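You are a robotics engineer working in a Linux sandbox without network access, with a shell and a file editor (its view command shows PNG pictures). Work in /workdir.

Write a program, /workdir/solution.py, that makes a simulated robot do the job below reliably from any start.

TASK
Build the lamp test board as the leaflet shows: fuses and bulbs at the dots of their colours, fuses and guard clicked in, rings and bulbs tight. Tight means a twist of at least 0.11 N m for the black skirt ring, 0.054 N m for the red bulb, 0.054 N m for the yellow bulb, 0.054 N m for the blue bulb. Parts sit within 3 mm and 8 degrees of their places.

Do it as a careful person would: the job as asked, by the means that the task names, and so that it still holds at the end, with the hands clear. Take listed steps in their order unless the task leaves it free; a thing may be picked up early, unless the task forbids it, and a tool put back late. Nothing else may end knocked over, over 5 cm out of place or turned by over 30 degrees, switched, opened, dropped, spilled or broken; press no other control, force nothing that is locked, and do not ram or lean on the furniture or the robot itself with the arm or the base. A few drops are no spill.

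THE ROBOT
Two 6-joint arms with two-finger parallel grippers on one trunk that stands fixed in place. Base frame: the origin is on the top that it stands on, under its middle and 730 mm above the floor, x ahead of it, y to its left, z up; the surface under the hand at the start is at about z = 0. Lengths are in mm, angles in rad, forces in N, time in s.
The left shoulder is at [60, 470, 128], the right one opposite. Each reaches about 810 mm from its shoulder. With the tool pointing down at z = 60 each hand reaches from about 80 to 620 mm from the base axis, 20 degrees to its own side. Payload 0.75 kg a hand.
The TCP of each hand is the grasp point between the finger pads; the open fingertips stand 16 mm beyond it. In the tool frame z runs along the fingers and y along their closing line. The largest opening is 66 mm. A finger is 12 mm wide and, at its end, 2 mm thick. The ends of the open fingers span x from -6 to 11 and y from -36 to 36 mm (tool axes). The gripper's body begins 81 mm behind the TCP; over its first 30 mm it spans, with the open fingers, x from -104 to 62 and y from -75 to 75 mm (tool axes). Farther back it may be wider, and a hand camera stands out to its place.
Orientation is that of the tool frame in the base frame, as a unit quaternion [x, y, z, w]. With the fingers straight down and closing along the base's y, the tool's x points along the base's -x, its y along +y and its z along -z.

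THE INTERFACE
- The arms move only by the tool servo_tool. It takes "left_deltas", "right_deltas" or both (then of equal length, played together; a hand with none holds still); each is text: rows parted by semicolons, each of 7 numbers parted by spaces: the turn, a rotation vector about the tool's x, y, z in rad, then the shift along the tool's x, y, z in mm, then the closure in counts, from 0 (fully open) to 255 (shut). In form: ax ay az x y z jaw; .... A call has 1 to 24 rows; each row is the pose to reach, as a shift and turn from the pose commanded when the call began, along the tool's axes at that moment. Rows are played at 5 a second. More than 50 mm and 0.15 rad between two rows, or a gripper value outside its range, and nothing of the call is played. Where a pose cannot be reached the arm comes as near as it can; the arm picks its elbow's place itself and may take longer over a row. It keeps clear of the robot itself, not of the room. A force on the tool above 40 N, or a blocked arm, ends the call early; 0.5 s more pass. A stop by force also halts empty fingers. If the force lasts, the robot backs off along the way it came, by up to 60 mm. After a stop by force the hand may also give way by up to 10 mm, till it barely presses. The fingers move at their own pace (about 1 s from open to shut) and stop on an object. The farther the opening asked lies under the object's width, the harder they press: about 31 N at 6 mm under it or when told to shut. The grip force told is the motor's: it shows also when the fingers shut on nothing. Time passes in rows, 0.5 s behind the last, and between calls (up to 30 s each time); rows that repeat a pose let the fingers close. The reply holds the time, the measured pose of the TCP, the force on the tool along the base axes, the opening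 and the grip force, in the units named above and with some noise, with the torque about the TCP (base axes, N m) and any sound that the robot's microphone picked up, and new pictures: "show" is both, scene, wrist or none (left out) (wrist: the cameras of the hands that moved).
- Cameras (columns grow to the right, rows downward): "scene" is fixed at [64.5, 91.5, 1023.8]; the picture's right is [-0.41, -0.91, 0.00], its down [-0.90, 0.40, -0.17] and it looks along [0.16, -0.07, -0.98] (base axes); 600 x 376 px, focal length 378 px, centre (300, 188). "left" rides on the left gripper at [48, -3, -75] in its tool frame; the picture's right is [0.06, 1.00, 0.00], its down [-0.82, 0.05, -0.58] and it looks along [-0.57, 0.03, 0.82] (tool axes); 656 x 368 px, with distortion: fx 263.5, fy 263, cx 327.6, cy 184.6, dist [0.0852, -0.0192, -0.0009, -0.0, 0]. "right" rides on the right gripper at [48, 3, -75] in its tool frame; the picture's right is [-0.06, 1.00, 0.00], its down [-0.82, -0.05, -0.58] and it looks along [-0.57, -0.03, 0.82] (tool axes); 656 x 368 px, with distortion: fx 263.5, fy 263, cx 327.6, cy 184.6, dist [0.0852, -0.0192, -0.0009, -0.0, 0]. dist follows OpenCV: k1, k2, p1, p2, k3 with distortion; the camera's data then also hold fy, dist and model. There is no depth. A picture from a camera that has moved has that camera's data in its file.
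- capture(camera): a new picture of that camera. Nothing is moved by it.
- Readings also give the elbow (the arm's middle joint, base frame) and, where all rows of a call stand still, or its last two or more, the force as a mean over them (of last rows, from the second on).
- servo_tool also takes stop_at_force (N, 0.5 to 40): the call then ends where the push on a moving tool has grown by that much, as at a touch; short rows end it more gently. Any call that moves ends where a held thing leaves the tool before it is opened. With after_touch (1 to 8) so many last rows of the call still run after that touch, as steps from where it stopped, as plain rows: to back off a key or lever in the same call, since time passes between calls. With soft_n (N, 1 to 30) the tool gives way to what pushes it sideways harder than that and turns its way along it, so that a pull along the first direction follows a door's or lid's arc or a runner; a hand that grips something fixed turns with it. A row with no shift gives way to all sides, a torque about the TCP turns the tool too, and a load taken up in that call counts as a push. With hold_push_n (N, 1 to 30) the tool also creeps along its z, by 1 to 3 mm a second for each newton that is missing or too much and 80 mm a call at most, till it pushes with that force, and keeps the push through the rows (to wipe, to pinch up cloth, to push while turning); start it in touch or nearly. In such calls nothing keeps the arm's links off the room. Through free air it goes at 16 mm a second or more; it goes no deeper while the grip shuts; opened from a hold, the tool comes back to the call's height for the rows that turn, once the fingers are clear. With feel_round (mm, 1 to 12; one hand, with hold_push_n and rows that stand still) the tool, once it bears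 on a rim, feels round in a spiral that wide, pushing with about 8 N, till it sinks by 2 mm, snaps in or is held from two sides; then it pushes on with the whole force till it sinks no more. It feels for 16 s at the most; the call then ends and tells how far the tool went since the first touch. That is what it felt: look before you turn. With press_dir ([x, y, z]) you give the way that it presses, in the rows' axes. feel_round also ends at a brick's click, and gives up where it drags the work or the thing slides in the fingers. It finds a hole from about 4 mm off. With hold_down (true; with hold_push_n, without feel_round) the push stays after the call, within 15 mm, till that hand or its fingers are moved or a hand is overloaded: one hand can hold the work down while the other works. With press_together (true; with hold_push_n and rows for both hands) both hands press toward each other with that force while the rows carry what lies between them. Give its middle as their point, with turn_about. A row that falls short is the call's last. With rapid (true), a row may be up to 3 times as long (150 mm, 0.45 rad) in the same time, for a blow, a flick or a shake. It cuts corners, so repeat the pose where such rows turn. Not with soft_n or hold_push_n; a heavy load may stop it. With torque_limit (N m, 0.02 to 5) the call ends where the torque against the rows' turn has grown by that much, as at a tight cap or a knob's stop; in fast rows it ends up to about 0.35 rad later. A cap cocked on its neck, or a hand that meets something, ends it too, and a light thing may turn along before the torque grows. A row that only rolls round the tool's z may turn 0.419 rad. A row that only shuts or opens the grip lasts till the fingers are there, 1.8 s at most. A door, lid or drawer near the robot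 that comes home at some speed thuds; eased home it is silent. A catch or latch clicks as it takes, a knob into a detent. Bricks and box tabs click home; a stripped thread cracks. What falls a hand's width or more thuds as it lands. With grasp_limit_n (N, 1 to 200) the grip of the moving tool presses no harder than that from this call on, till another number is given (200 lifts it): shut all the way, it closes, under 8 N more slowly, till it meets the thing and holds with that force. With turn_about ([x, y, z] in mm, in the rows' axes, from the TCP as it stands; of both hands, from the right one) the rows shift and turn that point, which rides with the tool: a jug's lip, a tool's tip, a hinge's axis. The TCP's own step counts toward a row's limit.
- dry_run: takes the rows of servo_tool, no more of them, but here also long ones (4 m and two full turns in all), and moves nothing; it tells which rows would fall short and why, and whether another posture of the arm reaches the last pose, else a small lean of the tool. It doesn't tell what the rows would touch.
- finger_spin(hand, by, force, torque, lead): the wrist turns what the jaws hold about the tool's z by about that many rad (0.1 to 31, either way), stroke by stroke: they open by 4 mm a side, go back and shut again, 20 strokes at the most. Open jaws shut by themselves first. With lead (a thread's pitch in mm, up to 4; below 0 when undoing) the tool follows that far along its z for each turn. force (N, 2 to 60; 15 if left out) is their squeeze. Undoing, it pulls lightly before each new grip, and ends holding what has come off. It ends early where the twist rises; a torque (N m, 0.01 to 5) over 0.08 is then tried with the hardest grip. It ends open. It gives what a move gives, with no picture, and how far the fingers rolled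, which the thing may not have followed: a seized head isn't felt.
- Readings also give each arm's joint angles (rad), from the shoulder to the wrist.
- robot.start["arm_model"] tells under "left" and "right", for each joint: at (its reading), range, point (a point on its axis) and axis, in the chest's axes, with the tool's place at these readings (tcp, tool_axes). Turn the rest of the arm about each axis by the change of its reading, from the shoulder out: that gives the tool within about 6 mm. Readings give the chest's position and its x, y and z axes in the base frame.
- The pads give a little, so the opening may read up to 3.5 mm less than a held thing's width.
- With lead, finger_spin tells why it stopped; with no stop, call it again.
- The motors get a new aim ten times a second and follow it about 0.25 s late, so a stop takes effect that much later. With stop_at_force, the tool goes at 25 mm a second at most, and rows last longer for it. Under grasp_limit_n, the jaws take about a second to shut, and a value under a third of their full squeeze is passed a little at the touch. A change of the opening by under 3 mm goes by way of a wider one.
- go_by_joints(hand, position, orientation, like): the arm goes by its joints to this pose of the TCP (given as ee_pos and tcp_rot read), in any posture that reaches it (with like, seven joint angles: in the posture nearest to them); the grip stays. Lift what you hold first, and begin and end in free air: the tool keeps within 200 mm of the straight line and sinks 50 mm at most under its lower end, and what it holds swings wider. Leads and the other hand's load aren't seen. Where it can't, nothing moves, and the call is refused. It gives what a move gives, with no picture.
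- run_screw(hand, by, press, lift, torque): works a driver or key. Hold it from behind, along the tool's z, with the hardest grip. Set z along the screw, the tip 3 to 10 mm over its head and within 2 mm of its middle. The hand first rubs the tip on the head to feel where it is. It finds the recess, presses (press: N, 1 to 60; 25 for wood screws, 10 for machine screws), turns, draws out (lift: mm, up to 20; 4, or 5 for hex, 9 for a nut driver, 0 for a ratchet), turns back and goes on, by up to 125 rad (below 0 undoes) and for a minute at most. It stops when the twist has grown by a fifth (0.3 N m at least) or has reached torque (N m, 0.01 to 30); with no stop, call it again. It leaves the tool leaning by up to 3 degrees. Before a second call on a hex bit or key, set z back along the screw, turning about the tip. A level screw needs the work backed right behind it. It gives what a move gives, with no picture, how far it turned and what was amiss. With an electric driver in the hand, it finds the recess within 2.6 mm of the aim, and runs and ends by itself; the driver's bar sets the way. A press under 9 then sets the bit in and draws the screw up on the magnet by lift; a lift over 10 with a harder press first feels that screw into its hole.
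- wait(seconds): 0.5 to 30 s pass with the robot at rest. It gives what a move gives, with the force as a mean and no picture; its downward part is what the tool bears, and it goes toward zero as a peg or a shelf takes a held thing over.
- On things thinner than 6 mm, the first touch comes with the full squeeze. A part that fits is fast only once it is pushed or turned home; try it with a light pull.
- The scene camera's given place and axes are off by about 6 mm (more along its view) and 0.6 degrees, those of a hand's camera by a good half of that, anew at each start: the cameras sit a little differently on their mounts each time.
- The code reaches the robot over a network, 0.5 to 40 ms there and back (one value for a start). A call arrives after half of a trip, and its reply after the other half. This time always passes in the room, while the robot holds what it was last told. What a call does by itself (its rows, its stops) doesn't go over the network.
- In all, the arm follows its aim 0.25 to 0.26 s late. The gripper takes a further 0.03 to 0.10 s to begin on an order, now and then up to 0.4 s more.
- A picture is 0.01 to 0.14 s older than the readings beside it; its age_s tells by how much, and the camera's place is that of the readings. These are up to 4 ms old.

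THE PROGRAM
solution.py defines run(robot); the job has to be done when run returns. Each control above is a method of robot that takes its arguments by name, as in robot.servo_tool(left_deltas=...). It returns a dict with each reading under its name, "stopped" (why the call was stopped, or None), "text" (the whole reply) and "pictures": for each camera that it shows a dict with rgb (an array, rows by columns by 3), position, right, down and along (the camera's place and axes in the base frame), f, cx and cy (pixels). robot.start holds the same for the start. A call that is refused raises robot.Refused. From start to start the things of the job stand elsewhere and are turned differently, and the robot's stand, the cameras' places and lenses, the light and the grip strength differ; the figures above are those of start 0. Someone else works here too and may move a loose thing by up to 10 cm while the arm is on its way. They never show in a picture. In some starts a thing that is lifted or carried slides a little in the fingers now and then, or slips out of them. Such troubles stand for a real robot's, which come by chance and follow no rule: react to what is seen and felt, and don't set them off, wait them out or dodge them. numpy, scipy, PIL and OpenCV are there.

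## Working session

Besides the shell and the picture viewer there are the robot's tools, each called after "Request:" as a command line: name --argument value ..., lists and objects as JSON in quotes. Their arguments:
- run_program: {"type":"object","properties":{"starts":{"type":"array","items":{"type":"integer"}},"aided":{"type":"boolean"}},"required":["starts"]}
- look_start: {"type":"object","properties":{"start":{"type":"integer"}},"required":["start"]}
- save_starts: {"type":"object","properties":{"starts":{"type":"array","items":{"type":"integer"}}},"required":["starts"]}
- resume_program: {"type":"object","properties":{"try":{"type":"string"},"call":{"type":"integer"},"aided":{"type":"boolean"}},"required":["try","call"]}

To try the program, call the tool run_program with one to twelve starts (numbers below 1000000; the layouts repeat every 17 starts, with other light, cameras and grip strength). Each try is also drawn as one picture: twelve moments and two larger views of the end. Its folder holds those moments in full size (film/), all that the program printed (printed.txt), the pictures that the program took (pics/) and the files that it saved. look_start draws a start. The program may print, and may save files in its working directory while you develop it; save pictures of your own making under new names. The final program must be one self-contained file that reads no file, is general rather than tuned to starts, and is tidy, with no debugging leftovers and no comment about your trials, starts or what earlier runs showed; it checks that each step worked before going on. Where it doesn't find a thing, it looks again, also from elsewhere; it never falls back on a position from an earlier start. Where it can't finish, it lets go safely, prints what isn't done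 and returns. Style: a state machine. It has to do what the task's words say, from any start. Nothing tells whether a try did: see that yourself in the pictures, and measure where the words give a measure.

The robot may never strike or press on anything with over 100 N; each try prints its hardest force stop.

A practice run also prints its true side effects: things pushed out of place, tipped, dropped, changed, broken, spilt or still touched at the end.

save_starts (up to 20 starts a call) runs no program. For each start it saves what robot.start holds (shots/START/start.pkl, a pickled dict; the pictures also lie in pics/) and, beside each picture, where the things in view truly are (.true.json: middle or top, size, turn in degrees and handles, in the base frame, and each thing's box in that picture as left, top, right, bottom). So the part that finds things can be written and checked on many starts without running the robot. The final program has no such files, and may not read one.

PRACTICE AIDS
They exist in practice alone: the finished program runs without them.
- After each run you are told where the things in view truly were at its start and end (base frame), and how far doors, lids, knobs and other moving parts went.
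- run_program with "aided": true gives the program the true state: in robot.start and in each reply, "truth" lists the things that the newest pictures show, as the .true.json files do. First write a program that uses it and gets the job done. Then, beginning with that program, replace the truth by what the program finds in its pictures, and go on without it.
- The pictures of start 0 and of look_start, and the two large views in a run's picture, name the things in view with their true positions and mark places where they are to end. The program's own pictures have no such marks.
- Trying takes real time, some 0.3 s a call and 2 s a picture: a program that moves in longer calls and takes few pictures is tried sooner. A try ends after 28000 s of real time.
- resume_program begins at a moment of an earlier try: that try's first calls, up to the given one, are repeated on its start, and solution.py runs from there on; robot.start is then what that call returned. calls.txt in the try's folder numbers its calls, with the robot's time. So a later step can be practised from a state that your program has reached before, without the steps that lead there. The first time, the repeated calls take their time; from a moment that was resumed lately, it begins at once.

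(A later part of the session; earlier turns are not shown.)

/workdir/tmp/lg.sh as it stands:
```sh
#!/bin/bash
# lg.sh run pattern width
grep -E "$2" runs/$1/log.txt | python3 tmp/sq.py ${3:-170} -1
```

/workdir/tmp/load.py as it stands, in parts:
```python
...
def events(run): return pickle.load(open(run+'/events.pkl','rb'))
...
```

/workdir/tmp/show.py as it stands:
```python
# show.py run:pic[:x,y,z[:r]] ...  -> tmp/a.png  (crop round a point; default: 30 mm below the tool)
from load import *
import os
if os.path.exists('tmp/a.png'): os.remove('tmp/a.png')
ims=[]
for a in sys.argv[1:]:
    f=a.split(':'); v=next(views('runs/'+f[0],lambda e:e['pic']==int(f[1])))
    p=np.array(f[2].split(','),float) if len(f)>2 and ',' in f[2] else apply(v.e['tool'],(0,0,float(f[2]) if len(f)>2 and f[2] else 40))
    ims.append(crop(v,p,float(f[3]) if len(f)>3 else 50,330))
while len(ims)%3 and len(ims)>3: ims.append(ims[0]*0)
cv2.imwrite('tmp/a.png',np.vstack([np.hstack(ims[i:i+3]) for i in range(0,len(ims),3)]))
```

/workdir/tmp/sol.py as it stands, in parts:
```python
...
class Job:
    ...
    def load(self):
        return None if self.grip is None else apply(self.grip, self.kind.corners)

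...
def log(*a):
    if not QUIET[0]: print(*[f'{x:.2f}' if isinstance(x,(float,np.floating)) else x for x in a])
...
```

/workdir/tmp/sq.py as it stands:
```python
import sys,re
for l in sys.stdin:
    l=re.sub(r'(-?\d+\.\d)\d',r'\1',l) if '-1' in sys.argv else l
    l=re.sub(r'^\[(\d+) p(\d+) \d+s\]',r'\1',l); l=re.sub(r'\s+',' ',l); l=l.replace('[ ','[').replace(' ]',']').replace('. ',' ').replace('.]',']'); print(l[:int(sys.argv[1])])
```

```bash
cd /workdir; grep -n "PLAN blue bulb" runs/019_start34/log.txt | head -3 | cut -c1-60; awk '/PLAN blue bulb/{f=1} f' runs/019_start34/log.txt | grep -v "board" | python3 tmp/sq.py 200 -1 | head -70
```

```text
518:[846 p106 1145s] PLAN blue bulb at the blue dot 1.33 lef
522:[852 p107 1157s] PLAN blue bulb at the blue dot 1.28 lef
536:[871 p109 1182s] PLAN blue bulb at the blue dot 0.01 rig
846 PLAN blue bulb at the blue dot 1.3 left False [418.1 93.3 6.7 0 -0 -45.1] [120 -8 0 0 0 -75] [0.5 0 58.5 0 180 0] 
846 -- approach 
852 seen 0.8 1.0 [-8.6 -21.7 -4.9 -0 -0 38.2] (-11,0,-2;0) 
852 -- choose 
852 PLAN blue bulb at the blue dot 1.2 left False [396.7 84 1.8 0 -0 -51.9] [120 -8 0 0 0 -75] [0.5 0 58.5 0 180 0] 
852 -- approach 
856 seen 0.8 1.0 [-1.1 1 3.1 0 -0 -13.7] (-11,2,1;0) 
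856 -- grasp 
859 grasp [0.2 -0.0 0.0] w 61.6 0.0 F [5.5 -7.1 2.4] tw 0.0 lead [0 1 -1 -0 5 0] 
860 closed [-0.0 0.7 -0.2] w 42.5 33.2 F [3.2 -2.7 0.7] tw -0.0 lead [1 2 -5 -0 6 0] 
861 -- carry 
863 -- aim 
864 held 0.7 0.7 0 [-0.8 -0.2 0.9] [0 -0 0] handle [-0.1 -0.4 8.9] 
864 -- insert 
865 lined [-0.3 -0.8 15.9] w 42.5 32.8 F [-0.6 -2.7 4.3] tw -0.1 lead [-3 6 14 -0 -9 -4] [0.4 0.2 0] 
868 sunk [-0.1 -1.0 -2.4] w 42.5 33.1 F [1 -2 3.8] tw -0.0 lead [-2 12 3 -0 2 -4] 
868 -- release 
871 -- choose 
871 PLAN blue bulb at the blue dot 0.0 right True [119.8 -8 -2.5 0.9 -0.5 75] [273.7 -133.3 35.5 0 0 51.8] [0.5 0 58.5 0 180 0] 
871 -- approach 
878 seen 0.0 1.0 [3.3 -0.6 1.9 -0 -0 -0] (none at [121 -5 -0]) 
878 -- search 
880 stock blue bulb 0.7(-15,-10,-2;0) 
880 -- choose 
880 PLAN blue bulb at the blue dot 0.0 right True [125.4 -39.2 -19.3 0 0 73.9] [273.7 -133.3 35.5 0 0 51.8] [0.5 0 58.5 0 180 0] 
880 -- approach 
884 seen 0.8 1.0 [-1 0.4 -7.1 -0 -0 -13.7] (-15,-11,-9;0) 
884 -- grasp 
887 grasp [0.2 0.1 0.4] w 62.0 0.0 F [0.6 0.8 -0.7] tw -0.0 lead [0 -0 0 -0 -0 0] 
888 closed [0.2 0.1 0.4] w 42.9 33.0 F [0.5 0.3 0.5] tw -0.0 lead [0 0 -0 0 -0 0] 
889 -- carry 
890 -- aim 
891 held 0.9 0.9 0 [-0.0 0.3 1.4] [0 -0 0] handle [0.7 0.4 9.8] 
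891 -- insert 
893 lined [0.2 -0.0 16.4] w 42.9 32.9 F [-0.9 -0.5 -1.6] tw -0.0 lead [-9 -0 -2 2 -1 0] [-0.1 0.2 0] 
896 sunk [0.5 -1.2 -2.9] w 42.9 33.3 F [-0.3 1.9 3.8] tw -0.0 lead [-7 11 5 3 3 -2] 
897 held 0.9 0.9 0 [0.0 -0.0 0.1] [0 -0 0] handle [0.7 0.4 9.9] 
897 again [-2.6 -1.5 -3.2] [-0.2 1.8 -0.2] base 242,-43 -84 | foot 94,24 z19-43 y178 t0 | shell 94,23 z27-52 y-3 t0 | ring 94,24 z29-56 y209 t0 | bulb 90,37 z40-119 y214 t75 
897 -- release 
900 -- check 
901 RESULT blue bulb at the blue dot 0.6 [2.0 -1.0 -6.9] [0 -0 -0] base 242,-43 -84 | foot 95,24 z19-43 y179 t0 | shell 94,23 z27-52 y-3 t0 | ring 95,24 z29-56 y209 t0 | bulb 88,37 z41-102 y204 t91 
903 RESULT blue bulb at the blue dot 0.4 [-1.0 3.4 -4.2] [0 -0 -0] base 242,-43 -84 | foot 95,24 z19-43 y179 t0 | shell 94,23 z27-52 y-3 t0 | ring 95,24 z29-56 y209 t0 | bulb 88,37 z41-102 y204 t91 
906 RESULT blue bulb at the blue dot 0.5 [0.6 -1.8 -6.8] [0 0 -0] base 242,-43 -84 | foot 95,24 z19-43 y179 t0 | shell 94,23 z27-52 y-3 t0 | ring 95,24 z29-56 y209 t0 | bulb 88,37 z41-102 y204 t91 
908 RESULT blue bulb at the blue dot 0.4 [1.5 0.3 -5.0] [-0 0 0] base 242,-43 -84 | foot 95,24 z19-43 y179 t0 | shell 94,23 z27-52 y-3 t0 | ring 95,24 z29-56 y209 t0 | bulb 88,37 z41-102 y204 t91 
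908 -- choose 
908 PLAN blue bulb at the blue dot 0.0 right True [271.9 -133.5 19.6 -0 -0 50.5] [272.7 -133.5 35.5 0 0 51.8] [0.5 0 58.5 0 180 0] 
908 -- approach 
912 seen 0.8 1.0 [-0.3 -0.1 0.4 -0 -0 13.8] (-16,-7,-16;0) 
912 -- grasp 
917 grasp [-0.2 -0.8 -1.7] w 61.6 0.0 F [0.6 0 0.1] tw -0.0 lead [-0 -0 0 -0 0 -0] 
918 closed [-0.2 -0.8 -1.7] w 43.3 32.9 F [-0.9 0.1 -0.4] tw 0.0 lead [-0 -0 0 -0 0 -0] 
919 -- carry 
919 tight way -6.7 -14.5 [272.6 -133.8 125.2] 
920 -- aim 
921 held 0.7 0.7 0 [-0.1 -0.1 -0.7] [-0 -0 0] handle [-0.6 0.0 5.4] 
921 -- insert 
922 lined [0.2 0.1 14.8] w 43.3 33.0 F [1.4 1.1 3.2] tw 0.0 lead [5 8 6 -2 1 4] [-0.1 -0.0 0] 
925 sunk [-0.5 -1.4 -6.1] w 43.3 33.0 F [-3 -5.6 0.1] tw -0.0 lead [4 3 4 1 -3 -1] 
926 held 0.8 0.8 0 [-0.3 0.0 1.2] [0 0 -0] handle [-0.9 0.1 6.6] 
926 again [-3.4 -0.7 -7.3] [-0.3 2.2 -0.2] base 242,-43 -84 | foot 95,23 z19-43 y180 t0 | shell 95,23 z27-52 y-2 t0 | ring 95,23 z29-56 y211 t0 | bulb 93,37 z49-110 y191 t90 
926 -- release 
929 -- check 
930 RESULT blue bulb at the blue dot 0.6 [1.4 -2.3 -6.9] [0 0 -0] base 242,-43 -84 | foot 95,23 z19-43 y180 t0 | shell 95,23 z27-52 y-2 t0 | ring 95,23 z29-56 y211 t0 | bulb 92,37 z39-101 y191 t83 
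932 RESULT blue bulb at the blue dot 0.4 [1.6 0.1 -7.5] [-0 -0 0] base 242,-43 -84 | foot 95,23 z19-43 y180 t0 | shell 95,23 z27-52 y-2 t0 | ring 95,23 z29-56 y211 t0 | bulb 92,37 z39-101 y191 t83 
935 RESULT blue bulb at the blue dot 0.5 [-1.4 -3.0 -7.5] [0 0 -0] base 242,-43 -84 | foot 95,23 z19-43 y180 t0 | shell 95,23 z27-52 y-2 t0 | ring 95,23 z29-56 y211 t0 | bulb 92,37 z39-101 y191 t83 
937 RESULT blue bulb at the blue dot 0.5 [1.7 -3 -5.9] [-0 -0 -0.0] base 242,-43 -84 | foot 95,23 z19-43 y180 t0 | shell 95,23 z27-52 y-2 t0 | ring 95,23 z29-56 y211 t0 | bulb 92,37 z39-101 y191 t83 
937 -- choose 
937 PLAN blue bulb at the blue dot 0.0 right True [271.1 -133.4 20.1 -0 0 53.2] [272.3 -133.8 35.5 0 0 51.7] [0.5 0 58.5 0 180 0] 
937 -- approach 
941 seen 0.8 1.0 [-0.8 0.6 0.5 -0 -0 6.9] (-18,-3,-13;0) Traceback (most recent call last):
  File "/workdir/tmp/sq.py", line 4, in <module>
    l=re.sub(r'^\[(\d+) p(\d+) \d+s\]',r'\1',l); l=re.sub(r'\s+',' ',l); l=l.replace('[ ','[').replace(' ]',']').replace('. ',' ').replace('.]',']'); print(l[:int(sys.argv[1])])
                                                                                                                                                      ~~~~~^^^^^^^^^^^^^^^^^^^^^^
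BrokenPipeError: [Errno 32] Broken pipe
```

```bash
cd /workdir; tmp/lg.sh 019_start40 "PLAN|RESULT|TROUBLE|TIGHT|find_base|put_back|again" 210 | cut -c1-210 | sed -E 's/(PLAN.*(True|False)).*/\1/' | head -60
```

```text
58 PLAN yellow fuse 0.3 left True
83 RESULT yellow fuse 0.9 [-0.1 0.1 0.3] [-0 0.5 0.0] base 208,84 95 | fuse 0,-42 z26-36 y-180 t4 
83 PLAN blue fuse 0.3 left True
115 RESULT blue fuse 0.9 [-0.0 0.0 0.2] [0 0.9 -0.0] base 209,85 95 | fuse 48,-42 z26-36 y-180 t2 
141 PLAN red fuse 0.3 right True
165 RESULT red fuse 0.9 [-0.3 0.1 0.6] [-0 -0.3 -0.1] base 209,85 95 | fuse -50,-43 z25-36 y0 t5 
165 PLAN guard 0.8 left True
193 RESULT guard 0.4 [-0.2 0.0 0.1] [-0.0 -0.4 -0.0] base 209,85 95 | fuse -1,-42 z26-36 y-180 t4 
195 RESULT guard 0.5 [-0.1 -0.2 -0.5] [0.0 -0.0 -0.1] base 209,85 95 | fuse -1,-42 z26-36 y-180 t4 
195 PLAN cream foot at the blue dot 0.0 left True
225 RESULT cream foot at the blue dot 0.8 [0.8 -0.3 0.2] [-0.1 -0.7 -0.0] base 209,85 95 | foot 95,24 z19-43 y0 t0 
225 PLAN cream foot at the red dot 0.0 left True
229 PLAN cream foot at the red dot 0.0 left True
253 RESULT cream foot at the red dot 0.9 [-0.5 -0.1 -1.3] [-0.3 0.2 0.0] base 209,85 95 | foot -95,24 z19-43 y-180 t0 
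253 PLAN cream foot at the yellow dot 1.4 left True
276 RESULT cream foot at the yellow dot 0.9 [0.1 0.3 -0.0] [-0.4 -0.2 -0.0] base 209,85 95 | foot 0,24 z19-43 y0 t0 
276 PLAN brass shell at the red dot 0.0 right True
303 again [-1.0 1.8 -2.4] [-0.5 2.2 0.2] base 209,85 95 | foot -95,24 z19-43 y-180 t0 | shell -96,24 z27-53 y-179 t1 
307 RESULT brass shell at the red dot 0.7 [-0.1 0.1 -0.5] [-0.5 0.7 0.0] base 209,85 95 | foot -95,24 z19-43 y-180 t0 | shell -95,24 z27-52 y-179 t0 
307 PLAN brass shell at the yellow dot 1.0 right True
334 RESULT brass shell at the yellow dot 0.7 [1.0 -1.3 -0.3] [-0.0 0.2 0] base 209,85 95 | foot 0,23 z19-43 y0 t0 | shell 1,23 z27-52 y0 t0 
334 PLAN brass shell at the blue dot 1.3 right False
358 PLAN brass shell at the blue dot 0.0 left True
365 PLAN brass shell at the blue dot 0.0 left True
369 PLAN brass shell at the blue dot 0.0 left True
394 RESULT brass shell at the blue dot 0.6 [0.1 -0.6 -3.0] [1.4 -0.3 0.0] base 209,85 95 | shell 95,25 z27-52 y1 t0 | foot 96,25 z19-43 y0 t0 
396 RESULT brass shell at the blue dot 0.6 [0.3 0.2 -3.0] [0.4 0.0 0.0] base 209,85 95 | shell 95,25 z27-52 y1 t0 | foot 96,25 z19-43 y0 t0 
399 RESULT brass shell at the blue dot 0.7 [0.4 0.0 -1.1] [-0.3 0.0 -0.0] base 209,85 95 | shell 95,25 z27-52 y1 t0 | foot 96,25 z19-43 y0 t0 
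399 PLAN black ring at the red dot 0.0 right True
404 PLAN black ring at the red dot 0.0 right True
428 RESULT black ring at the red dot 0.8 [0.8 -0.0 -1.4] [0.1 0.4 0] base 209,85 95 | foot -94,24 z19-43 y-179 t0 | shell -95,24 z27-52 y-178 t0 | ring -94,24 z33-60 y-137 t0 
471 TIGHT black ring at the red dot 12.7 0.9 [0.7 -0.1 -0.8 0.4 0.2 -0] base 209,85 95 | foot -94,23 z19-43 y-181 t0 | shell -94,24 z27-52 y-180 t0 | ring -94,23 z29-56 y-138 t0 
471 PLAN black ring at the yellow dot 0.5 right True
493 RESULT black ring at the yellow dot 0.8 [0.1 0.0 -0.9] [0.4 0.5 -0] base 209,85 95 | foot 0,24 z19-43 y0 t0 | shell 1,24 z27-52 y-1 t0 | ring 0,24 z33-60 y-192 t0 
574 TROUBLE the left arm stopped: stopped in row 10 (left hand): the held thing left the tool; the commanded pose is now the measured one 
585 -- find_base 
589 RESULT black ring at the yellow dot 0.7 [-1.2 -1.0 -1.4] [-1.4 0.9 -0.4] base 224,70 97 | foot -0,23 z19-43 y0 t0 | shell -0,23 z27-52 y2 t0 | ring -0,23 z29-56 y-193 t0 
639 TROUBLE the left arm stopped: stopped in row 11 (left hand): the held thing left the tool; the commanded pose is now the measured one 
650 -- find_base 
654 RESULT black ring at the yellow dot 0.7 [-1.1 -1.0 -1.5] [-1.9 0.5 -0.2] base 239,53 98 | foot -1,24 z19-43 y1 t0 | shell -1,24 z27-52 y3 t0 | ring -1,24 z29-56 y-191 t0 
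725 TROUBLE the left arm stopped: stopped in row 8 (left hand): the held thing left the tool; the commanded pose is now the measured one 
728 RESULT black ring at the yellow dot 0.7 [-0.4 -0.4 -0.8] [0.0 -0.2 0.0] base 250,45 98 | foot -1,23 z19-43 y1 t0 | shell -1,24 z27-52 y4 t0 | ring -1,23 z29-56 y-191 t0 
782 TROUBLE the left arm stopped: stopped in row 8 (left hand): the held thing left the tool; the commanded pose is now the measured one 
785 RESULT black ring at the yellow dot 0.7 [-0.3 -0.6 -0.6] [0.0 -0.4 0.0] base 261,38 100 | foot 0,23 z19-43 y0 t0 | shell 0,23 z27-52 y3 t0 | ring 0,23 z29-56 y-193 t0 
811 TIGHT black ring at the yellow dot 18.7 0.7 [0 -0.5 -1.1 0.1 0.1 0] base 261,38 100 | foot 1,24 z19-43 y-2 t0 | shell 1,24 z27-52 y2 t0 | ring 1,24 z29-56 y-194 t0 
811 PLAN black ring at the blue dot 1.0 left True
837 RESULT black ring at the blue dot 0.8 [-0.0 -0.2 -0.9] [-0.0 -0.5 -0] base 261,38 100 | shell 94,23 z27-52 y0 t0 | foot 94,23 z19-43 y-1 t0 | ring 94,23 z33-60 y-150 t0 
880 TIGHT black ring at the blue dot 12.5 0.7 [0.2 -0.4 -1.1 -0 0.1 0] base 261,38 99 | shell 96,24 z27-52 y0 t0 | foot 96,25 z19-43 y-1 t0 | ring 96,25 z29-56 y-150 t0 
880 PLAN blue bulb at the blue dot 0.0 left True
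902 RESULT blue bulb at the blue dot 0.9 [0 -0.2 -1.1] [0 0 0] base 261,38 99 | shell 96,24 z27-52 y0 t0 | foot 96,25 z19-43 y-1 t0 | ring 96,25 z29-56 y-150 t0 | bulb 96,24 z35-108 y-205 t0 
937 TIGHT blue bulb at the blue dot 9.9 0.9 [-0.1 -0.7 -0.7 0 0 0] base 261,38 99 | shell 96,24 z27-52 y-2 t0 | foot 96,24 z19-43 y0 t0 | ring 96,24 z29-56 y-149 t0 | bulb 96,24 z30-103 y-27 t0 
937 PLAN yellow bulb at the yellow dot 0.0 left True
960 RESULT yellow bulb at the yellow dot 0.9 [-0.0 -0.1 0.6] [0 0 0] base 261,38 99 | foot -0,24 z19-43 y-1 t0 | shell -0,24 z27-52 y2 t0 | ring -0,24 z29-56 y-193 t0 | bulb -0,24 z35-108 y-205 t0 
1018 TROUBLE the left arm stopped: stopped in row 14 (left hand): the held thing left the tool; the commanded pose is now the measured one 
1021 RESULT yellow bulb at the yellow dot 0.3 [-1.3 -1.7 11.0] [-0 0 -0] base 261,38 99 | foot -2,20 z19-53 y-13 t11 | shell -4,21 z29-60 y-16 t11 | ring -5,20 z29-66 y-205 t11 | bulb -9,22 z29-113 y-44 t11 
1024 RESULT yellow bulb at the yellow dot 0.2 [1.4 1.2 1.2] [-0 0 -0] base 261,38 99 | foot -2,20 z19-53 y-13 t11 | shell -4,21 z29-60 y-16 t11 | ring -5,20 z29-66 y-205 t11 | bulb -9,22 z29-113 y-44 t11 
1027 RESULT yellow bulb at the yellow dot 0.2 [-0.1 -3.5 -2.6] [-0 0 -0] base 261,38 99 | foot -2,20 z19-53 y-13 t11 | shell -4,21 z29-60 y-16 t11 | ring -5,20 z29-66 y-205 t11 | bulb -9,22 z29-113 y-44 t11 
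1029 PLAN yellow bulb at the yellow dot 0.0 left True
1047 again [-1.2 1.0 0.5] [-0.3 0.9 -0.3] base 261,38 99 | foot 11,21 z19-57 y-15 t13 | shell 9,22 z30-62 y-18 t12 | ring 9,22 z29-69 y-207 t13 | bulb 4,23 z30-114 y-45 t12 
1051 RESULT yellow bulb at the yellow dot 0.9 [-1.6 0.6 0.6] [0 -0 0] base 261,38 99 | foot 11,22 z19-57 y-14 t15 | shell 9,22 z30-62 y-18 t15 | ring 8,22 z29-69 y-207 t15 | bulb 2,24 z29-115 y-46 t15 
```

```bash
cd /workdir; tmp/lg.sh 019_start40 "SWEEP|rolled|tightened|TROUBLE|>" 150 2>/dev/null | awk '$1>=493 && $1<=600 || $1>=960 && $1<=1020' | sed 's/the commanded pose is now the measured one//'
```

```text
496 SWEEP left -2.6 5.2 
509 rolled [0.5 0.3 -4.7] w 41.8 12.9 F [0.3 -2.2 5.3] tw -0.1 lead [2 12 -0 1 7 -7] turned 5.1 tw -124 drag 137 
520 rolled [0.3 0.4 -2.2] w 41.8 12.2 F [0.9 -0.7 7.2] tw -0.1 lead [1 14 2 1 2 -8] turned 10.3 tw -141 drag 137 
530 > servo_tool stopped in row 10 (left hand): the torque grew by the amount asked;  
530 rolled [-0.6 1.4 -5.1] w 42.8 12.1 F [1.8 -3.8 0.8] tw 0.2 lead [0 15 9 0 0 0] turned 12.6 tw 196 drag 137 
543 tightened [-4.2 -3.8 -2.8] w 41.4 11.2 F [-0.4 -2.3 5.5] tw -0.2 lead [-8 10 7 -7 4 -11] turned 12.6 tw -291 drag 137 
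553 > servo_tool stopped in row 3 (left hand): the torque grew by the amount asked;  
553 rolled [-3.2 -3.1 -3.6] w 41.4 9.9 F [0.2 -0.4 -0.5] tw 0.1 lead [0 15 9 0 0 0] turned 13.3 tw 176 drag 137 
564 tightened [-3.2 -2.0 -3.9] w 41.8 12.5 F [-3.4 3.8 3] tw -0.2 lead [-7 11 7 -7 4 -10] turned 13.3 tw -276 drag 137 
574 > servo_tool stopped in row 10 (left hand): the held thing left the tool;  
574 TROUBLE the left arm stopped: stopped in row 10 (left hand): the held thing left the tool;  
590 SWEEP left -2.6 5.2 
599 > servo_tool stopped in row 3 (left hand): the torque grew by the amount asked;  
599 rolled [-1.2 -1.7 1.0] w 41.4 10.5 F [-0.1 -1.1 -0.7] tw 0.2 lead [0 16 10 0 0 0] turned 14.0 tw 250 drag 144 
961 SWEEP left -2.6 5.2 
971 rolled [0.8 -0.5 0.4] w 43.9 8.6 F [0.4 -1.5 3.7] tw -0.1 lead [-0 11 4 1 2 -13] turned 5.1 tw -106 drag 130 
979 > servo_tool stopped in row 20 (left hand): the torque grew by the amount asked;  
979 rolled [1.1 0.1 -3.7] w 43.2 6.1 F [2.1 -5.7 1.9] tw 0.1 lead [0 18 10 0 0 0] turned 9.9 tw 105 drag 130 
988 tightened [1.3 0.1 -5.4] w 42.1 7.7 F [1 -3.1 4.3] tw -0.1 lead [1 9 3 0 1 -9] turned 9.9 tw -160 drag 130 
997 > servo_tool stopped in row 2 (left hand): the torque grew by the amount asked;  
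997 rolled [0.3 0.0 -4.4] w 43.6 6.3 F [0.5 0.8 -1.2] tw 0.0 lead [0 18 10 0 0 0] turned 10.4 tw 74 drag 130 
1008 tightened [-0.4 -0.5 -4.2] w 42.5 7.1 F [-0.5 -0.4 3.8] tw -0.2 lead [-1 14 0 -1 5 -10] turned 10.4 tw -217 drag 130 
1018 > servo_tool stopped in row 14 (left hand): the held thing left the tool;  
1018 TROUBLE the left arm stopped: stopped in row 14 (left hand): the held thing left the tool;  
```

```bash
cd /workdir; cat > tmp/flow.py <<'EOF'
# flow.py run-glob : one line per seat with the states passed
import sys,glob,re
AB=dict(approach='a',grasp='g',carry='c',aim='m',insert='i',press='p',release='r',check='k',reach_round='R',screw='s',tighten='t',check_tight='K',tick_off='',choose='.',search='[SEARCH]',recover='[REC]',find_base='[BASE]',put_back='[BACK]',tamp='[TAMP]')
for d in sorted(glob.glob('runs/'+sys.argv[1])):
    out=d[5:]+': '; name=''; t0=0; cur=''
    for l in open(d+'/log.txt'):
        m=re.match(r'\[(\d+) p(\d+) (\d+)s\] (.*)',l)
        if not m: continue
        n,p,t,x=m.groups()
        if x.startswith('PLAN'): w=x.split(); name=(w[1][0]+w[2] if 'at' not in w[3:4] else w[5][0]+w[2]) if w[1]!='guard' else 'guard'
        if x.startswith('-- '):
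            s=x[3:]; cur+=AB.get(s,f'[{s}]')
            if s in('tick_off','take_stock','report'): out+=f"{name}@{n}/{int(t)-t0}s {cur[:int(sys.argv[2]) if len(sys.argv)>2 else 70]} | "; cur=''; t0=int(t); name=''
    print(out+cur[:200])
EOF
python3 tmp/flow.py '019*'
```

```text
019_start34: @57/111s [survey][take_stock] | bfuse@101/88s .ag[REC].a[SEARCH].a.agcmiprk | yfuse@124/26s .agcmiprk | rfuse@169/57s .agcmir.agcmiprk | guard@198/33s .agcmiprk | rfoot@224/33s .agcmirk | bfoot@261/46s .a.agcmirk | yfoot@283/30s .agcmirk | bshell@310/36s .agcmirk | yshell@389/77s .a.a.a.a.a.a.a.a.a.a.a.a.a.a.agcmirk | rshell@420/39s .agcmirk | yring@485/96s .agcmirkRssstK | bring@555/97s .a.agcmirkRssstK | rring@623/102s .agcmirkRssstK | rbulb@780/181s .agcmirkRsststststststK | ybulb@846/93s .agcmirkRsstK | bbulb@1252/592s .a.agcmir.a[SEARCH].agcmirk.agcmirk.agcmirk.agcmirk.agcmirk.agcmirk.ag | 
019_start35: @57/112s [survey][take_stock] | yfuse@84/59s .a.agcmiprk | bfuse@115/40s .agcmiprk | rfuse@167/65s .agcmir.agcmiprk | guard@198/41s .agcmiprk | rfoot@230/36s .a.agcmirk | yfoot@253/29s .agcmirk | bfoot@289/35s .a.a.a.agcmirk | rshell@318/36s .a.agcmirk | bshell@385/65s .a.a.a.a.a.a.a.a.a.a.a.a.a.a.a.a.[finish][report] | 
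019_start36: @57/110s [survey][take_stock] | bfuse@84/64s .agcmiprk | yfuse@110/28s .agcmiprk | rfuse@139/33s .agcmimiprk | guard@167/32s .agcmiprk | rfoot@202/42s .a.a.a.agcmirk | yfoot@237/45s .a.a.agcmirk | bfoot@296/74s .agcmir.a.a.a.agcmirk | bshell@319/28s .agcmirk | yshell@343/27s .agcmirk | rshell@372/34s .agcmirk | bring@517/186s .a.agcmirkRsssts[REC]kRsts[REC]kRstK | yring@611/127s .agcmirkRssststK | rring@717/147s .agcmirkRssststK | ybulb@805/117s .agcmirkRsststK | rbulb@885/116s .agcmirkRsststK | bbulb@970/126s .agcmir.agcmirkRsstK | @971/4s .[finish][report] | 
019_start39: @57/110s [survey][take_stock] | bfuse@82/62s .agcmiprk | yfuse@109/29s .agcmiprk | rfuse@131/29s .agcmiprk | guard@159/33s .agcmiprk | rfoot@246/88s .agc[REC][SEARCH].a.a.a.a.a.a.ag[REC][SEARCH].a.a.agcmirk | yfoot@278/39s .agcmirk | bfoot@332/70s .agcmir.agcmirk | rshell@372/56s .a.a.a.a.agcmirk | bshell@402/39s .agcmirk | yshell@441/44s .a.a.agcmirk | bring@521/107s .a.agcmirkRssstK | yring@825/370s .a.agcmirkRssststs[REC]kRststs[REC]k[BASE]kRstststs[REC]kRststK | rring@952/148s .a.agcmirkRsssssssstK | rbulb@1013/84s .agcmirkRsstK | ybulb@1082/92s .a.agcmirkRsstK | bbulb@1188/139s .agcmir.agcmirkRss[REC]kRstK | @1189/4s .[finish][report] | 
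019_start40: @58/112s [survey][take_stock] | yfuse@83/58s .agcmiprk | bfuse@115/36s .agcmimiprk | rfuse@165/84s .[SEARCH].agcmiprk | guard@195/43s .agcmiprk | bfoot@225/35s .agcmimirk | rfoot@253/34s .a.agcmirk | yfoot@276/27s .agcmirk | rshell@307/40s .agcmirk | yshell@334/34s .agcmirk | bshell@399/89s .agcmir.a.a.agcmirk | rring@471/101s .a.agcmirkRssstK | yring@811/413s .agcmirkRssststs[REC]k[BASE]kRststs[REC]k[BASE]kRstststs[REC]kRststs[R | bring@880/98s .agcmirkRssstK | bbulb@937/83s .agcmirkRsstK | rbulb@1255/423s .agcmirkRsststs[REC]k.agcmirkRss[REC]k[SEARCH].a[SEARCH].agcmirkRsstst | ybulb@1584/506s .a[SEARCH].a[SEARCH].a[SEARCH].[SEARCH].agcmirk.agcm[BASE][BACK]cmir.a | 
019_start42: @58/111s [survey][take_stock] | rfuse@87/69s .agcmiprk | bfuse@115/30s .agcmiprk | yfuse@154/42s .agcmimiprk | guard@181/29s .agcmiprk | bfoot@206/30s .agcmirk | rfoot@234/39s .agcmirk | yfoot@287/68s .a.agcmir.agcmirk | rshell@326/43s .agcmimirk | yshell@365/41s .a.a.a.agcmirk | bshell@396/40s .agcmirk | rring@482/107s .a.a.a.a.agcmirkRssstK | yring@552/100s .agcmirkRssstK | bring@653/129s .a.a.agcmimimirkRssstK | rbulb@716/94s .agcmirkRsstK | ybulb@796/110s .agcmirkRsststK | bbulb@959/203s .agcmir.agcmirkRsstststststK | @960/4s .[finish][report] | 
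```

```bash
cd /workdir; w() { tmp/lg.sh $1 "$4" ${5:-160} 2>/dev/null | awk -v a=$2 -v b=$3 '$1>=a && $1<=b' | sed 's/the commanded pose is now the measured one//'; }; cat > tmp/w.sh <<'EOF'
#!/bin/bash
# w.sh run from to pattern width
tmp/lg.sh $1 "$4" ${5:-160} 2>/dev/null | awk -v a=$2 -v b=$3 '$1>=a && $1<=b' | sed 's/the commanded pose is now the measured one//'
EOF
chmod +x tmp/w.sh; w 019_start34 57 85 "PLAN|seen|closed|TROUBLE|stock b.* fuse"; echo; w 019_start39 159 225 "seen|closed|TROUBLE|stock|>"; echo; w 019_start39 850 952 "SWEEP|rolled|tightened|TIGHT|RESULT|sunk" 210 | sed -E 's/lead \[[^]]*\]//'; echo; w 019_start39 1125 1188 "SWEEP|rolled|tightened|TROUBLE|RESULT" 130| sed -E 's/lead \[[^]]*\]//'; for s in 36 39; do grep -oE "^\[[0-9]+|base [0-9]+,-?[0-9]+ -?[0-9]+" runs/019_start$s/log.txt | awk '/^\[/{n=$1;next} $0!=l{printf "%s %s; ", n,$0; l=$0}'; echo; done
```

```text
57 stock blue fuse 0.8(-2,3,-1;0) 0.5(none at [539 -188 9]) 0.5(none at [223 -417 25]) 
57 PLAN red fuse 0.0 right True [366 -219.6 8.2 0 -0 20.4] [190 3.2 31 0 0 96.8] [2 0 12 0 180 0] 
63 seen 0.8 1.0 [-2.2 -0.2 0.2 -0 -0.3 -1.1] (-3,2,-1;1) 
67 closed [-1.1 -0.8 -2.1] w 12.9 32.7 F [-1.9 -2 0.1] tw -0.0 lead [-1 -1 2 1 -4 -2] 
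67 TROUBLE the fingers missed the red fuse 
69 PLAN yellow fuse 0.0 right True [368.6 -113.7 10.7 -0.8 0.7 91.7] [195.9 -46.5 31 0 0 96.8] [2 0 12 0 180 0] 
73 seen 0.0 1.0 [-0.3 2.1 1.2 -0 0 0.5] (-4,2,-2;0) 
75 PLAN blue fuse 0.0 right True [369.2 -162.7 12.8 -0.4 0.4 92.1] [201.8 -96.1 31 0 0 96.8] [2 0 12 0 180 0] 
79 seen 0.9 0.6 [0.4 20.4 0.1 -0.1 -0.5 17.6] (-3,2,-1;1) 
79 PLAN blue fuse 0.0 right True [348.8 -163.1 12.9 -0 0 109.8] [201.8 -96.1 31 0 0 96.8] [2 0 12 0 180 0] 
83 seen 0.9 1.0 [-0 -0.2 0.5 -0 -0.7 -0.2] (-3,2,-1;1) 

164 seen 0.9 1.0 [-3.2 -0.3 -1.4 0.2 0.5 1.3] (4,-1,0;-1) 
168 closed [1.0 -0.3 -1.2] w 34.8 26.4 F [-2.4 -0.2 -0.1] tw -0.0 lead [0 -0 0 -1 -1 2] 
170 > servo_tool stopped in row 2 (left hand): the held thing left the tool;  
170 TROUBLE the left arm stopped: stopped in row 2 (left hand): the held thing left the tool;  
175 stock cream foot 0.7(5,-1,0;-0) 
179 seen 0.9 1.0 [-0.4 -0.4 -0.1 -0.7 0.4 -179.6] (4,-1,-0;0) 
183 seen 0.9 1.0 [0.1 0.1 0.1 -0 0.3 179.8] (4,-1,0;0) 
187 seen 0.9 1.0 [0.3 -0 -0.1 -0.1 -0.2 -179.9] (4,-1,-0;0) 
191 seen 0.9 1.0 [-0.3 0.1 0.1 -0.2 0.2 -180] (5,-1,0;0) 
195 seen 0.9 1.0 [0 0.1 -0.2 -0.5 -0.4 179.9] (5,-1,-0;0) 
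199 seen 0.9 1.0 [-0.3 -0.3 0.1 0.2 0.2 179.9] (4,-1,-0;0) 
203 seen 0.9 1.0 [0.2 0.1 -0.2 -0.1 0.2 0.1] (4,-1,-0;0) 
207 closed [0.5 -0.6 -0.8] w 34.8 26.5 F [-3.4 1.3 1.1] tw -0.0 lead [-0 -0 0 -2 -3 0] 
208 > servo_tool stopped in row 5 (left hand): the held thing left the tool;  
208 TROUBLE the left arm stopped: stopped in row 5 (left hand): the held thing left the tool;  
213 stock cream foot 0.7(5,-1,0;-0) 
217 seen 0.9 1.0 [-0.3 -0.4 -0.1 -0.2 0.6 -179.9] (5,-1,-0;-0) 
221 seen 0.9 1.0 [-0.1 -0 -0 -0.3 -0.7 -180] (5,-1,-0;-0) 
225 seen 0.9 1.0 [-0 -0 0.2 0.1 -0 -0.1] (5,-1,0;-0) 

853 sunk [-0.8 -0.0 -0.3] w 42.8 25.9 F [-3.3 5.6 11.8] tw 0.0  
857 RESULT black ring at the red dot 0.8 [-0.2 -0.9 -0.1] [-0.8 0.6 -0] base 351,16 -89 | foot -95,24 z19-43 y0 t0 | shell -95,24 z27-52 y183 t0 | ring -95,24 z33-60 y15 t0 
858 SWEEP left -1.3 1.8 
867 rolled [-0.2 -0.0 0.7] w 41.6 11.8 F [-0.1 -0.2 6.8] tw -0.1  turned 1.8 tw -146 drag 123 
877 rolled [0.3 -0.0 -1.8] w 42.2 12.5 F [-1.8 1.2 3.8] tw -0.1  turned 3.6 tw -148 drag 123 
888 rolled [-0.0 0.3 -2.2] w 43.2 11.8 F [-4.9 4.9 3.9] tw -0.1  turned 5.4 tw -111 drag 123 
900 rolled [0.1 -0.0 -1.5] w 42.0 12.2 F [-4.7 6.3 4.8] tw -0.1  turned 7.2 tw -155 drag 123 
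910 rolled [0.2 0.1 -0.4] w 43.2 11.5 F [-4 4 3.7] tw -0.1  turned 9.0 tw -112 drag 123 
919 rolled [0.3 0.4 -1.5] w 41.9 11.4 F [-5.5 5.9 4.5] tw -0.1  turned 10.8 tw -124 drag 123 
928 rolled [-0.1 1.0 -3.1] w 42.0 11.1 F [-6.7 6.9 2.6] tw -0.2  turned 12.6 tw -216 drag 123 
937 rolled [1.0 -0.6 0.4] w 41.6 12.4 F [-1.8 2.3 0.4] tw 0.1  turned 13.1 tw 133 drag 123 
948 tightened [-5.7 -1.2 -2.5] w 41.9 11.2 F [-4.2 1.4 8.1] tw -0.4  turned 13.1 tw -442 drag 123 
952 TIGHT black ring at the red dot 13.1 0.6 [0.6 0.3 -1 -0.4 0.2 0] base 353,16 -89 | foot -95,25 z19-43 y-1 t0 | shell -95,26 z27-52 y183 t0 | ring -95,25 z29-56 y14 t0 

1130 RESULT blue bulb at the blue dot 0.9 [1.2 0.2 -0.2] [0 0 -0] base 353,16 -89 | foot 95,23 z19-43 y179 t0 | shell 96,23 z27-52
1131 SWEEP right -2.6 5.2 
1143 rolled [-1.4 0.8 -5.1] w 42.6 6.7 F [-1 -2 2.4] tw -0.1  turned 5.1 tw -118 drag 117 
1156 TROUBLE the fingers missed the blue bulb 
1159 RESULT blue bulb at the blue dot 0.9 [0.1 -0.2 -0.3] [0 0 0] base 353,16 -89 | foot 95,22 z19-43 y179 t0 | shell 95,22 z27-52
1160 SWEEP right -2.6 5.2 
1171 rolled [-3.2 1.2 -8.3] w 42.0 5.9 F [-0.7 1.1 0.4] tw 0.1  turned 9.8 tw 121 drag 105 
1183 tightened [1.9 -0.0 -4.3] w 43.0 7.3 F [3.7 2 4.8] tw -0.3  turned 9.8 tw -346 drag 105 
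[84 base 255,-80 -90; [451 base 254,-63 -89; [492 base 254,-41 -88; 
[82 base 316,17 -90; [131 base 315,16 -90; [625 base 327,8 -90; [696 base 345,-5 -90; [777 base 351,16 -89; [952 base 353,16 -89; 
```

```bash
cd /workdir; grep -E "seen|held|grasp |closed" runs/019_start34/log.txt | sed -n 1,24p | python3 tmp/sq.py 120 | cut -c1-110; grep -E "seen" runs/019_start34/log.txt | head -8 | cut -c1-12 | tr '\n' ' '; python3 tmp/show.py 019_start34:26:366,-200,9:70 019_start34:27:366,-150,9:70 019_start34:37:366,-200,9:70
```

```text
63 seen 0.89 1.00 [-2.2 -0.2 0.2 -0 -0.3 -1.1] (-3,2,-1;1) 
66 grasp [-1 -0.92 -2.08] w 26.90 0.10 F [-2.7 -2 0.1] tw -0.01 lead [0 -0 0 -0 -2 0] 
67 closed [-1.13 -0.89 -2.12] w 12.90 32.70 F [-1.9 -2 0.1] tw -0.03 lead [-1 -1 2 1 -4 -2] 
73 seen 0.00 1.00 [-0.3 2.1 1.2 -0 0 0.5] (-4,2,-2;0) 
79 seen 0.96 0.67 [0.4 20.4 0.1 -0.1 -0.5 17.6] (-3,2,-1;1) 
83 seen 0.94 1.00 [-0 -0.2 0.5 -0 -0.7 -0.2] (-3,2,-1;1) 
86 grasp [1.2 0.29 -0.42] w 27.70 0.00 F [0 -0.7 0.4] tw 0.01 lead [0 -0 0 -1 -1 0] 
87 closed [0.99 0.55 -0.34] w 8.60 32.70 F [-2.3 -1.7 0.4] tw 0.04 lead [0 -0 1 -2 -2 2] 
90 held 0.46 0.93 0 [0.86 -1.27 -0.68] [-0 0.66 -0.19] handle [2.71 0.01 10.9] 
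105 seen 0.96 1.00 [-0.9 -0.4 0.9 0 0.1 0.6] (-4,2,0;1) 
108 grasp [-0.84 -0.15 -0.82] w 27.70 0.00 F [-2.9 -3.8 -1.9] tw 0.02 lead [0 -0 0 -1 -4 0] 
109 closed [-0.19 -0.38 -1.01] w 8.60 32.50 F [1.2 0.7 -0.6] tw -0.05 lead [0 -0 0 3 -3 0] 
112 held 0.89 0.93 0 [0.03 0.72 -0.28] [0 0.26 0.24] handle [2.13 -0.06 10.8] 
128 seen 0.90 1.00 [0.6 1.6 0.5 0 0.2 0.9] (-3,3,-0;0) 
131 grasp [0.88 0.4 0.34] w 27.70 0.10 F [-6.1 -4.5 -0.8] tw -0.02 lead [0 -1 0 -0 -5 0] 
132 closed [2.39 1.45 0.64] w 11.70 33.30 F [-0.4 0.4 0.5] tw 0.04 lead [1 -1 1 -2 4 -0] 
135 held 0.98 0.98 0 [3.3 -1.26 0.25] [0 -0.17 -4.56] handle [24.8 -1.29 12.53] 
149 seen 0.93 1.00 [-0.1 0 0.6 -0 -0 0.1] (-4,-2,1;1) 
153 grasp [-0.51 -0.36 -1.68] w 26.90 0.00 F [0.3 1.7 0.3] tw -0.00 lead [-0 -1 0 -0 1 -0] 
154 closed [-0.32 -0.04 -1.68] w 8.60 33.00 F [0.2 2.3 -0.5] tw 0.02 lead [0 -1 -0 0 3 0] 
157 held 0.42 0.91 0 [0.57 0.21 1.18] [-0 0.26 0.19] handle [1.96 0.01 11.51] 
173 seen 1.00 0.77 [0.4 2 1.4 0 -0 -0.1] (none at [427 -153 -1]) 
177 grasp [1.26 2.15 0.44] w 43.70 0.10 F [3.9 3.6 -0.2] tw 0.01 lead [-0 -0 -0 -0 2 0] 
178 closed [0.9 1.47 0.55] w 25.00 32.90 F [1.1 0.9 0.6] tw 0.01 lead [0 -0 0 1 -2 -0] 
[63 p27 151s [73 p28 167s [79 p30 174s [83 p31 177s [105 p34 202 [128 p37 230 [149 p39 258 [173 p42 285 
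```

View /workdir/tmp/a.png

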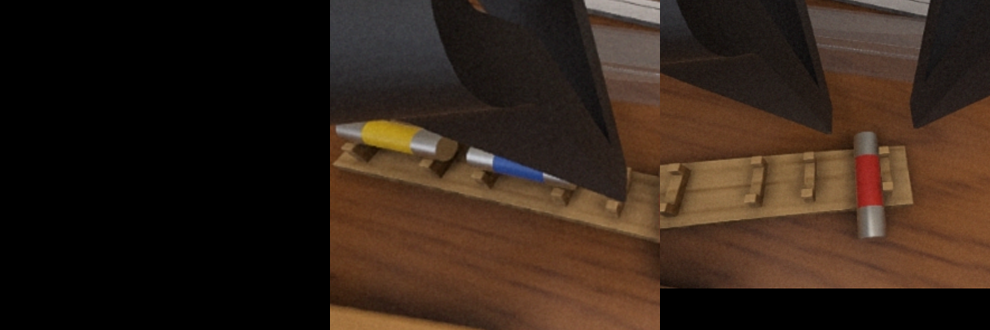

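```bash
cd /workdir; grep -E "^\[(852|856|864|878|880|884|891) .*(seen|held|stock)" runs/019_start34/log.txt | cut -c1-30; python3 tmp/show.py 019_start34:28:366,-114,12:50 019_start34:107:400,84,40:70 019_start34:108:400,84,40:70 019_start34:109:30:60 019_start34:110:125,-25,20:70 019_start34:113:30:60
```

```text
[852 p107 1157s]   seen 0.89 1
[856 p108 1160s]   seen 0.89 1
[864 p109 1174s]   held 0.79 0
[878 p110 1194s]   seen 0.00 1
[880 p111 1197s] stock blue bu
[884 p112 1200s]   seen 0.89 1
[891 p113 1211s]   held 0.96 0
```

View /workdir/tmp/a.png

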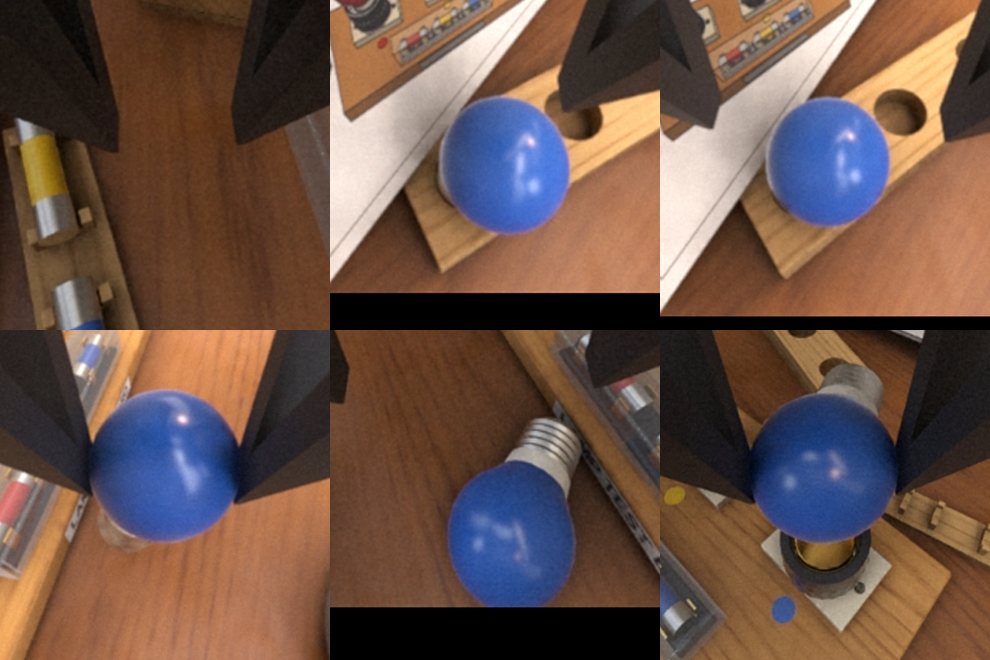

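```bash
cd /workdir; cat > tmp/mv.py <<'EOF'
# mv.py run-glob : things whose truth changed while not being the planned part
import sys,glob,pickle,re,numpy as np
for d in sorted(glob.glob('runs/'+sys.argv[1])):
    E=pickle.load(open(d+'/events.pkl','rb')); last={}
    plans=[(int(m[1]),m[2]) for m in (re.match(r'\[(\d+) .*PLAN (\w+ \w+)',l) for l in open(d+'/log.txt')) if m]
    out=[]
    for e in E:
        for t in e.get('truth') or []:
            n=t['name']
            if n.split()[-1] in('foot','shell','ring'): continue
            c=np.array(t['centre'])
            if n in last:
                c0,n0,t0=last[n]
                cur=[p for k,p in plans if k<=n0][-1:]+[p for k,p in plans if n0<k<=e['n']]
                if np.linalg.norm(c-c0)>4 and not any(p==n or p.split()[0]==n.split()[-1] for p in cur): out.append(f"{n} {n0}-{e['n']} {(c-c0).round().astype(int)} t{t0}>{t['tilt']} ({cur[-1] if cur else ''})")
            last[n]=(c,e['n'],t['tilt'])
    print(d[5:],'; '.join(out))
print(sorted(last))
EOF
python3 tmp/mv.py '019*'; tmp/w.sh 019_start34 623 660 "PLAN|seen|grasp |closed|tight"; tmp/w.sh 019_start34 780 800 "PLAN|seen|grasp |closed|tight"
```

```text
019_start34 blue fuse 63-73 [-19   1   0] t0>0 (yellow fuse); blue bulb 314-318 [-12  -4  -1] t0>19 (brass shell)
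019_start35 
019_start36 wooden lamp base 402-451 [-1 17  0] t0>0 (black ring); red fuse 402-451 [-1 17  0] t0>0 (black ring); yellow fuse 402-451 [-1 16  0] t1>0 (black ring); blue fuse 402-451 [ 0 16  0] t1>1 (black ring); clear fuse guard 398-455 [-1 16  0] t0>0 (black ring); wooden lamp base 455-492 [ 0 22  0] t0>0 (black ring); red fuse 455-492 [-1 21  0] t0>0 (black ring); yellow fuse 455-492 [ 0 22  0] t0>0 (black ring); blue fuse 455-492 [ 1 22  0] t1>1 (black ring); clear fuse guard 455-496 [ 0 22  0] t0>0 (black ring)
019_start39 wooden lamp base 555-625 [12 -8  0] t0>0 (black ring); red fuse 555-625 [12 -8  0] t5>5 (black ring); yellow fuse 555-625 [12 -9  0] t14>14 (black ring); blue fuse 555-625 [12 -8  0] t3>3 (black ring); wooden lamp base 629-684 [ 18 -13   0] t0>0 (black ring); red fuse 629-684 [ 18 -13   0] t5>5 (black ring); yellow bulb 629-684 [ 6 -1  0] t0>0 (black ring); yellow fuse 629-684 [ 18 -12   0] t14>14 (black ring); blue fuse 629-684 [ 19 -13   0] t3>3 (black ring); wooden lamp base 701-777 [ 6 21  0] t0>0 (black ring); red fuse 701-777 [ 6 20  0] t5>5 (black ring); yellow bulb 701-777 [5 0 0] t0>0 (black ring); yellow fuse 701-777 [ 6 20  0] t14>14 (black ring); blue fuse 701-777 [ 6 21  0] t3>3 (black ring); clear fuse guard 530-1117 [38  0  0] t0>0 (blue bulb)
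019_start40 wooden lamp base 499-577 [ 15 -15   0] t0>0 (black ring); red fuse 499-577 [ 17 -13   0] t4>4 (black ring); yellow fuse 499-577 [ 15 -14   0] t4>4 (black ring); blue fuse 499-577 [ 13 -14   0] t2>2 (black ring); wooden lamp base 592-642 [ 15 -17   0] t0>0 (black ring); red fuse 592-642 [ 15 -16   0] t4>4 (black ring); yellow fuse 592-642 [ 14 -16   0] t4>4 (black ring); blue fuse 592-642 [ 13 -16   0] t2>2 (black ring); wooden lamp base 657-728 [11 -8  0] t0>0 (black ring); red fuse 657-728 [12 -7  0] t4>4 (black ring); yellow fuse 657-728 [12 -7  0] t4>4 (black ring); blue fuse 657-728 [11 -8  0] t2>2 (black ring); wooden lamp base 732-785 [11 -7  0] t0>0 (black ring); red fuse 732-785 [11 -7  0] t4>4 (black ring); yellow bulb 732-785 [6 0 0] t0>0 (black ring); yellow fuse 732-785 [10 -7  0] t4>4 (black ring); blue fuse 732-785 [10 -6  0] t2>2 (black ring); yellow bulb 1093-1100 [ -4 -53   0] t0>0 (red bulb); yellow bulb 1100-1117 [5 2 0] t0>0 (red bulb)
019_start42 
['blue bulb', 'blue fuse', 'clear fuse guard', 'red bulb', 'red fuse', 'wooden lamp base', 'yellow bulb', 'yellow fuse']
623 PLAN red bulb at the red dot 0.4 left True [406 34.6 3.1 0.6 -2 -72.5] [250.2 55.4 35.5 0 0 -68.2] [8 0 57.9 -0 -171.4 -0] 
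628 seen 0.9 1.0 [-3.8 -5.7 3.9 0 0 0] (-6,5,2;0) 
631 grasp [-0.5 -0.5 0.2] w 62.4 0.0 F [-3.6 4.6 -1.3] tw -0.0 lead [-1 0 -0 -2 -6 2] 
632 closed [0.3 -0.8 0.3] w 43.3 33.2 F [-3.5 4.5 0.1] tw -0.0 lead [-0 0 -0 -0 -2 2] 
780 PLAN yellow bulb at the yellow dot 0.4 right True [387 -19.8 3.6 -0 0 60] [261.6 -38.7 35.5 0 0 66.8] [8 0 57.9 -0 -171.4 -0] 
785 seen 1.0 1.0 [-4.2 1.2 1 -0 0 13.8] (-5,3,-0;0) 
788 grasp [-0.5 -1.0 -2.2] w 62.4 0.0 F [8 9 1.6] tw -0.0 lead [0 1 -6 1 6 -0] 
789 closed [-1.0 -0.4 -2.3] w 43.3 33.0 F [8.7 11.2 2.2] tw -0.0 lead [0 2 -8 -3 10 -0] 
```

```bash
cd /workdir; tmp/w.sh 019_start34 306 322 "PLAN|seen|tight"; sed -n '311,319p' runs/019_start34/calls.txt | cut -c1-140; python3 - <<'EOF'
import pickle,numpy as np
np.set_printoptions(precision=2,suppress=True,linewidth=200)
E=pickle.load(open('runs/019_start34/events.pkl','rb'))
for e in E:
    if e['kind']=='view' and 300<e['n']<323: print(e['n'],e['arm'],e['tool'][:3,3],e['tool'][:3,0],e['q'],[(t['centre'],t['tilt']) for t in e['truth'] if t['name']=='blue bulb'])
EOF
```

```text
310 PLAN brass shell at the yellow dot 0.0 right True [510.1 -279.4 -0.1 -0.1 -0.1 -82.7] [261.4 -39 27 0 0 -83.1] [2 0 33 155.9 -90 0] 
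314 seen 0.8 1.0 [1.3 -0.8 -1.7 -0.1 0.2 85.2] (-1,5,-2;0) 
314 PLAN brass shell at the yellow dot 0.0 right True [509.5 -280.8 -1.8 -0.4 -0.1 -177.6] [261.4 -39 27 0 0 -83.1] [2 0 33 155.9 -90 0] 
318 seen 0.8 1.0 [-0.9 22.8 0.5 -0.3 0.3 -179.2] (-2,6,-2;12) 
318 PLAN brass shell at the yellow dot 0.0 right True [511.3 -303.6 -1.3 -0.1 -0.4 -176.8] [261.4 -39 27 0 0 -83.1] [2 0 33 155.9 -90 0] 
322 seen 0.8 1.0 [0 0.9 0.5 0.6 0 -155.1] (-2,7,-1;36) 
322 PLAN brass shell at the yellow dot 0.0 right True [511.4 -304.5 -0.8 -0.7 -0.4 -151.9] [261.4 -39 27 0 0 -83.1] [2 0 33 155.9 -90 0] 
311 459.9 s dry_run
312 459.9 s dry_run
313 463.3 s servo_tool
314 464.0 s servo_tool
315 464.7 s dry_run
316 464.7 s dry_run
317 468.7 s servo_tool
318 469.4 s servo_tool
319 470.1 s dry_run
310 right [ 273.23 -132.21   87.27] [-0.73 -0.68 -0.01] [ 1.    0.21  1.76 -0.02  1.16  0.26] [([424.0, 91.0, 41.0], 0)]
314 right [ 510.06 -273.15   67.17] [-0.79 -0.62 -0.01] [ 0.4   0.53  1.34 -0.    1.27 -0.26] [([424.0, 91.0, 41.0], 0)]
318 right [ 509.   -284.11   66.96] [-0.53  0.85  0.01] [0.38 0.52 1.35 0.   1.28 1.39] [([412.0, 87.0, 40.0], 19)]
322 right [ 510.15 -296.81   65.09] [-0.56  0.83 -0.  ] [ 0.35  0.5   1.39 -0.    1.25  1.33] [([410.0, 86.0, 40.0], 19)]
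```

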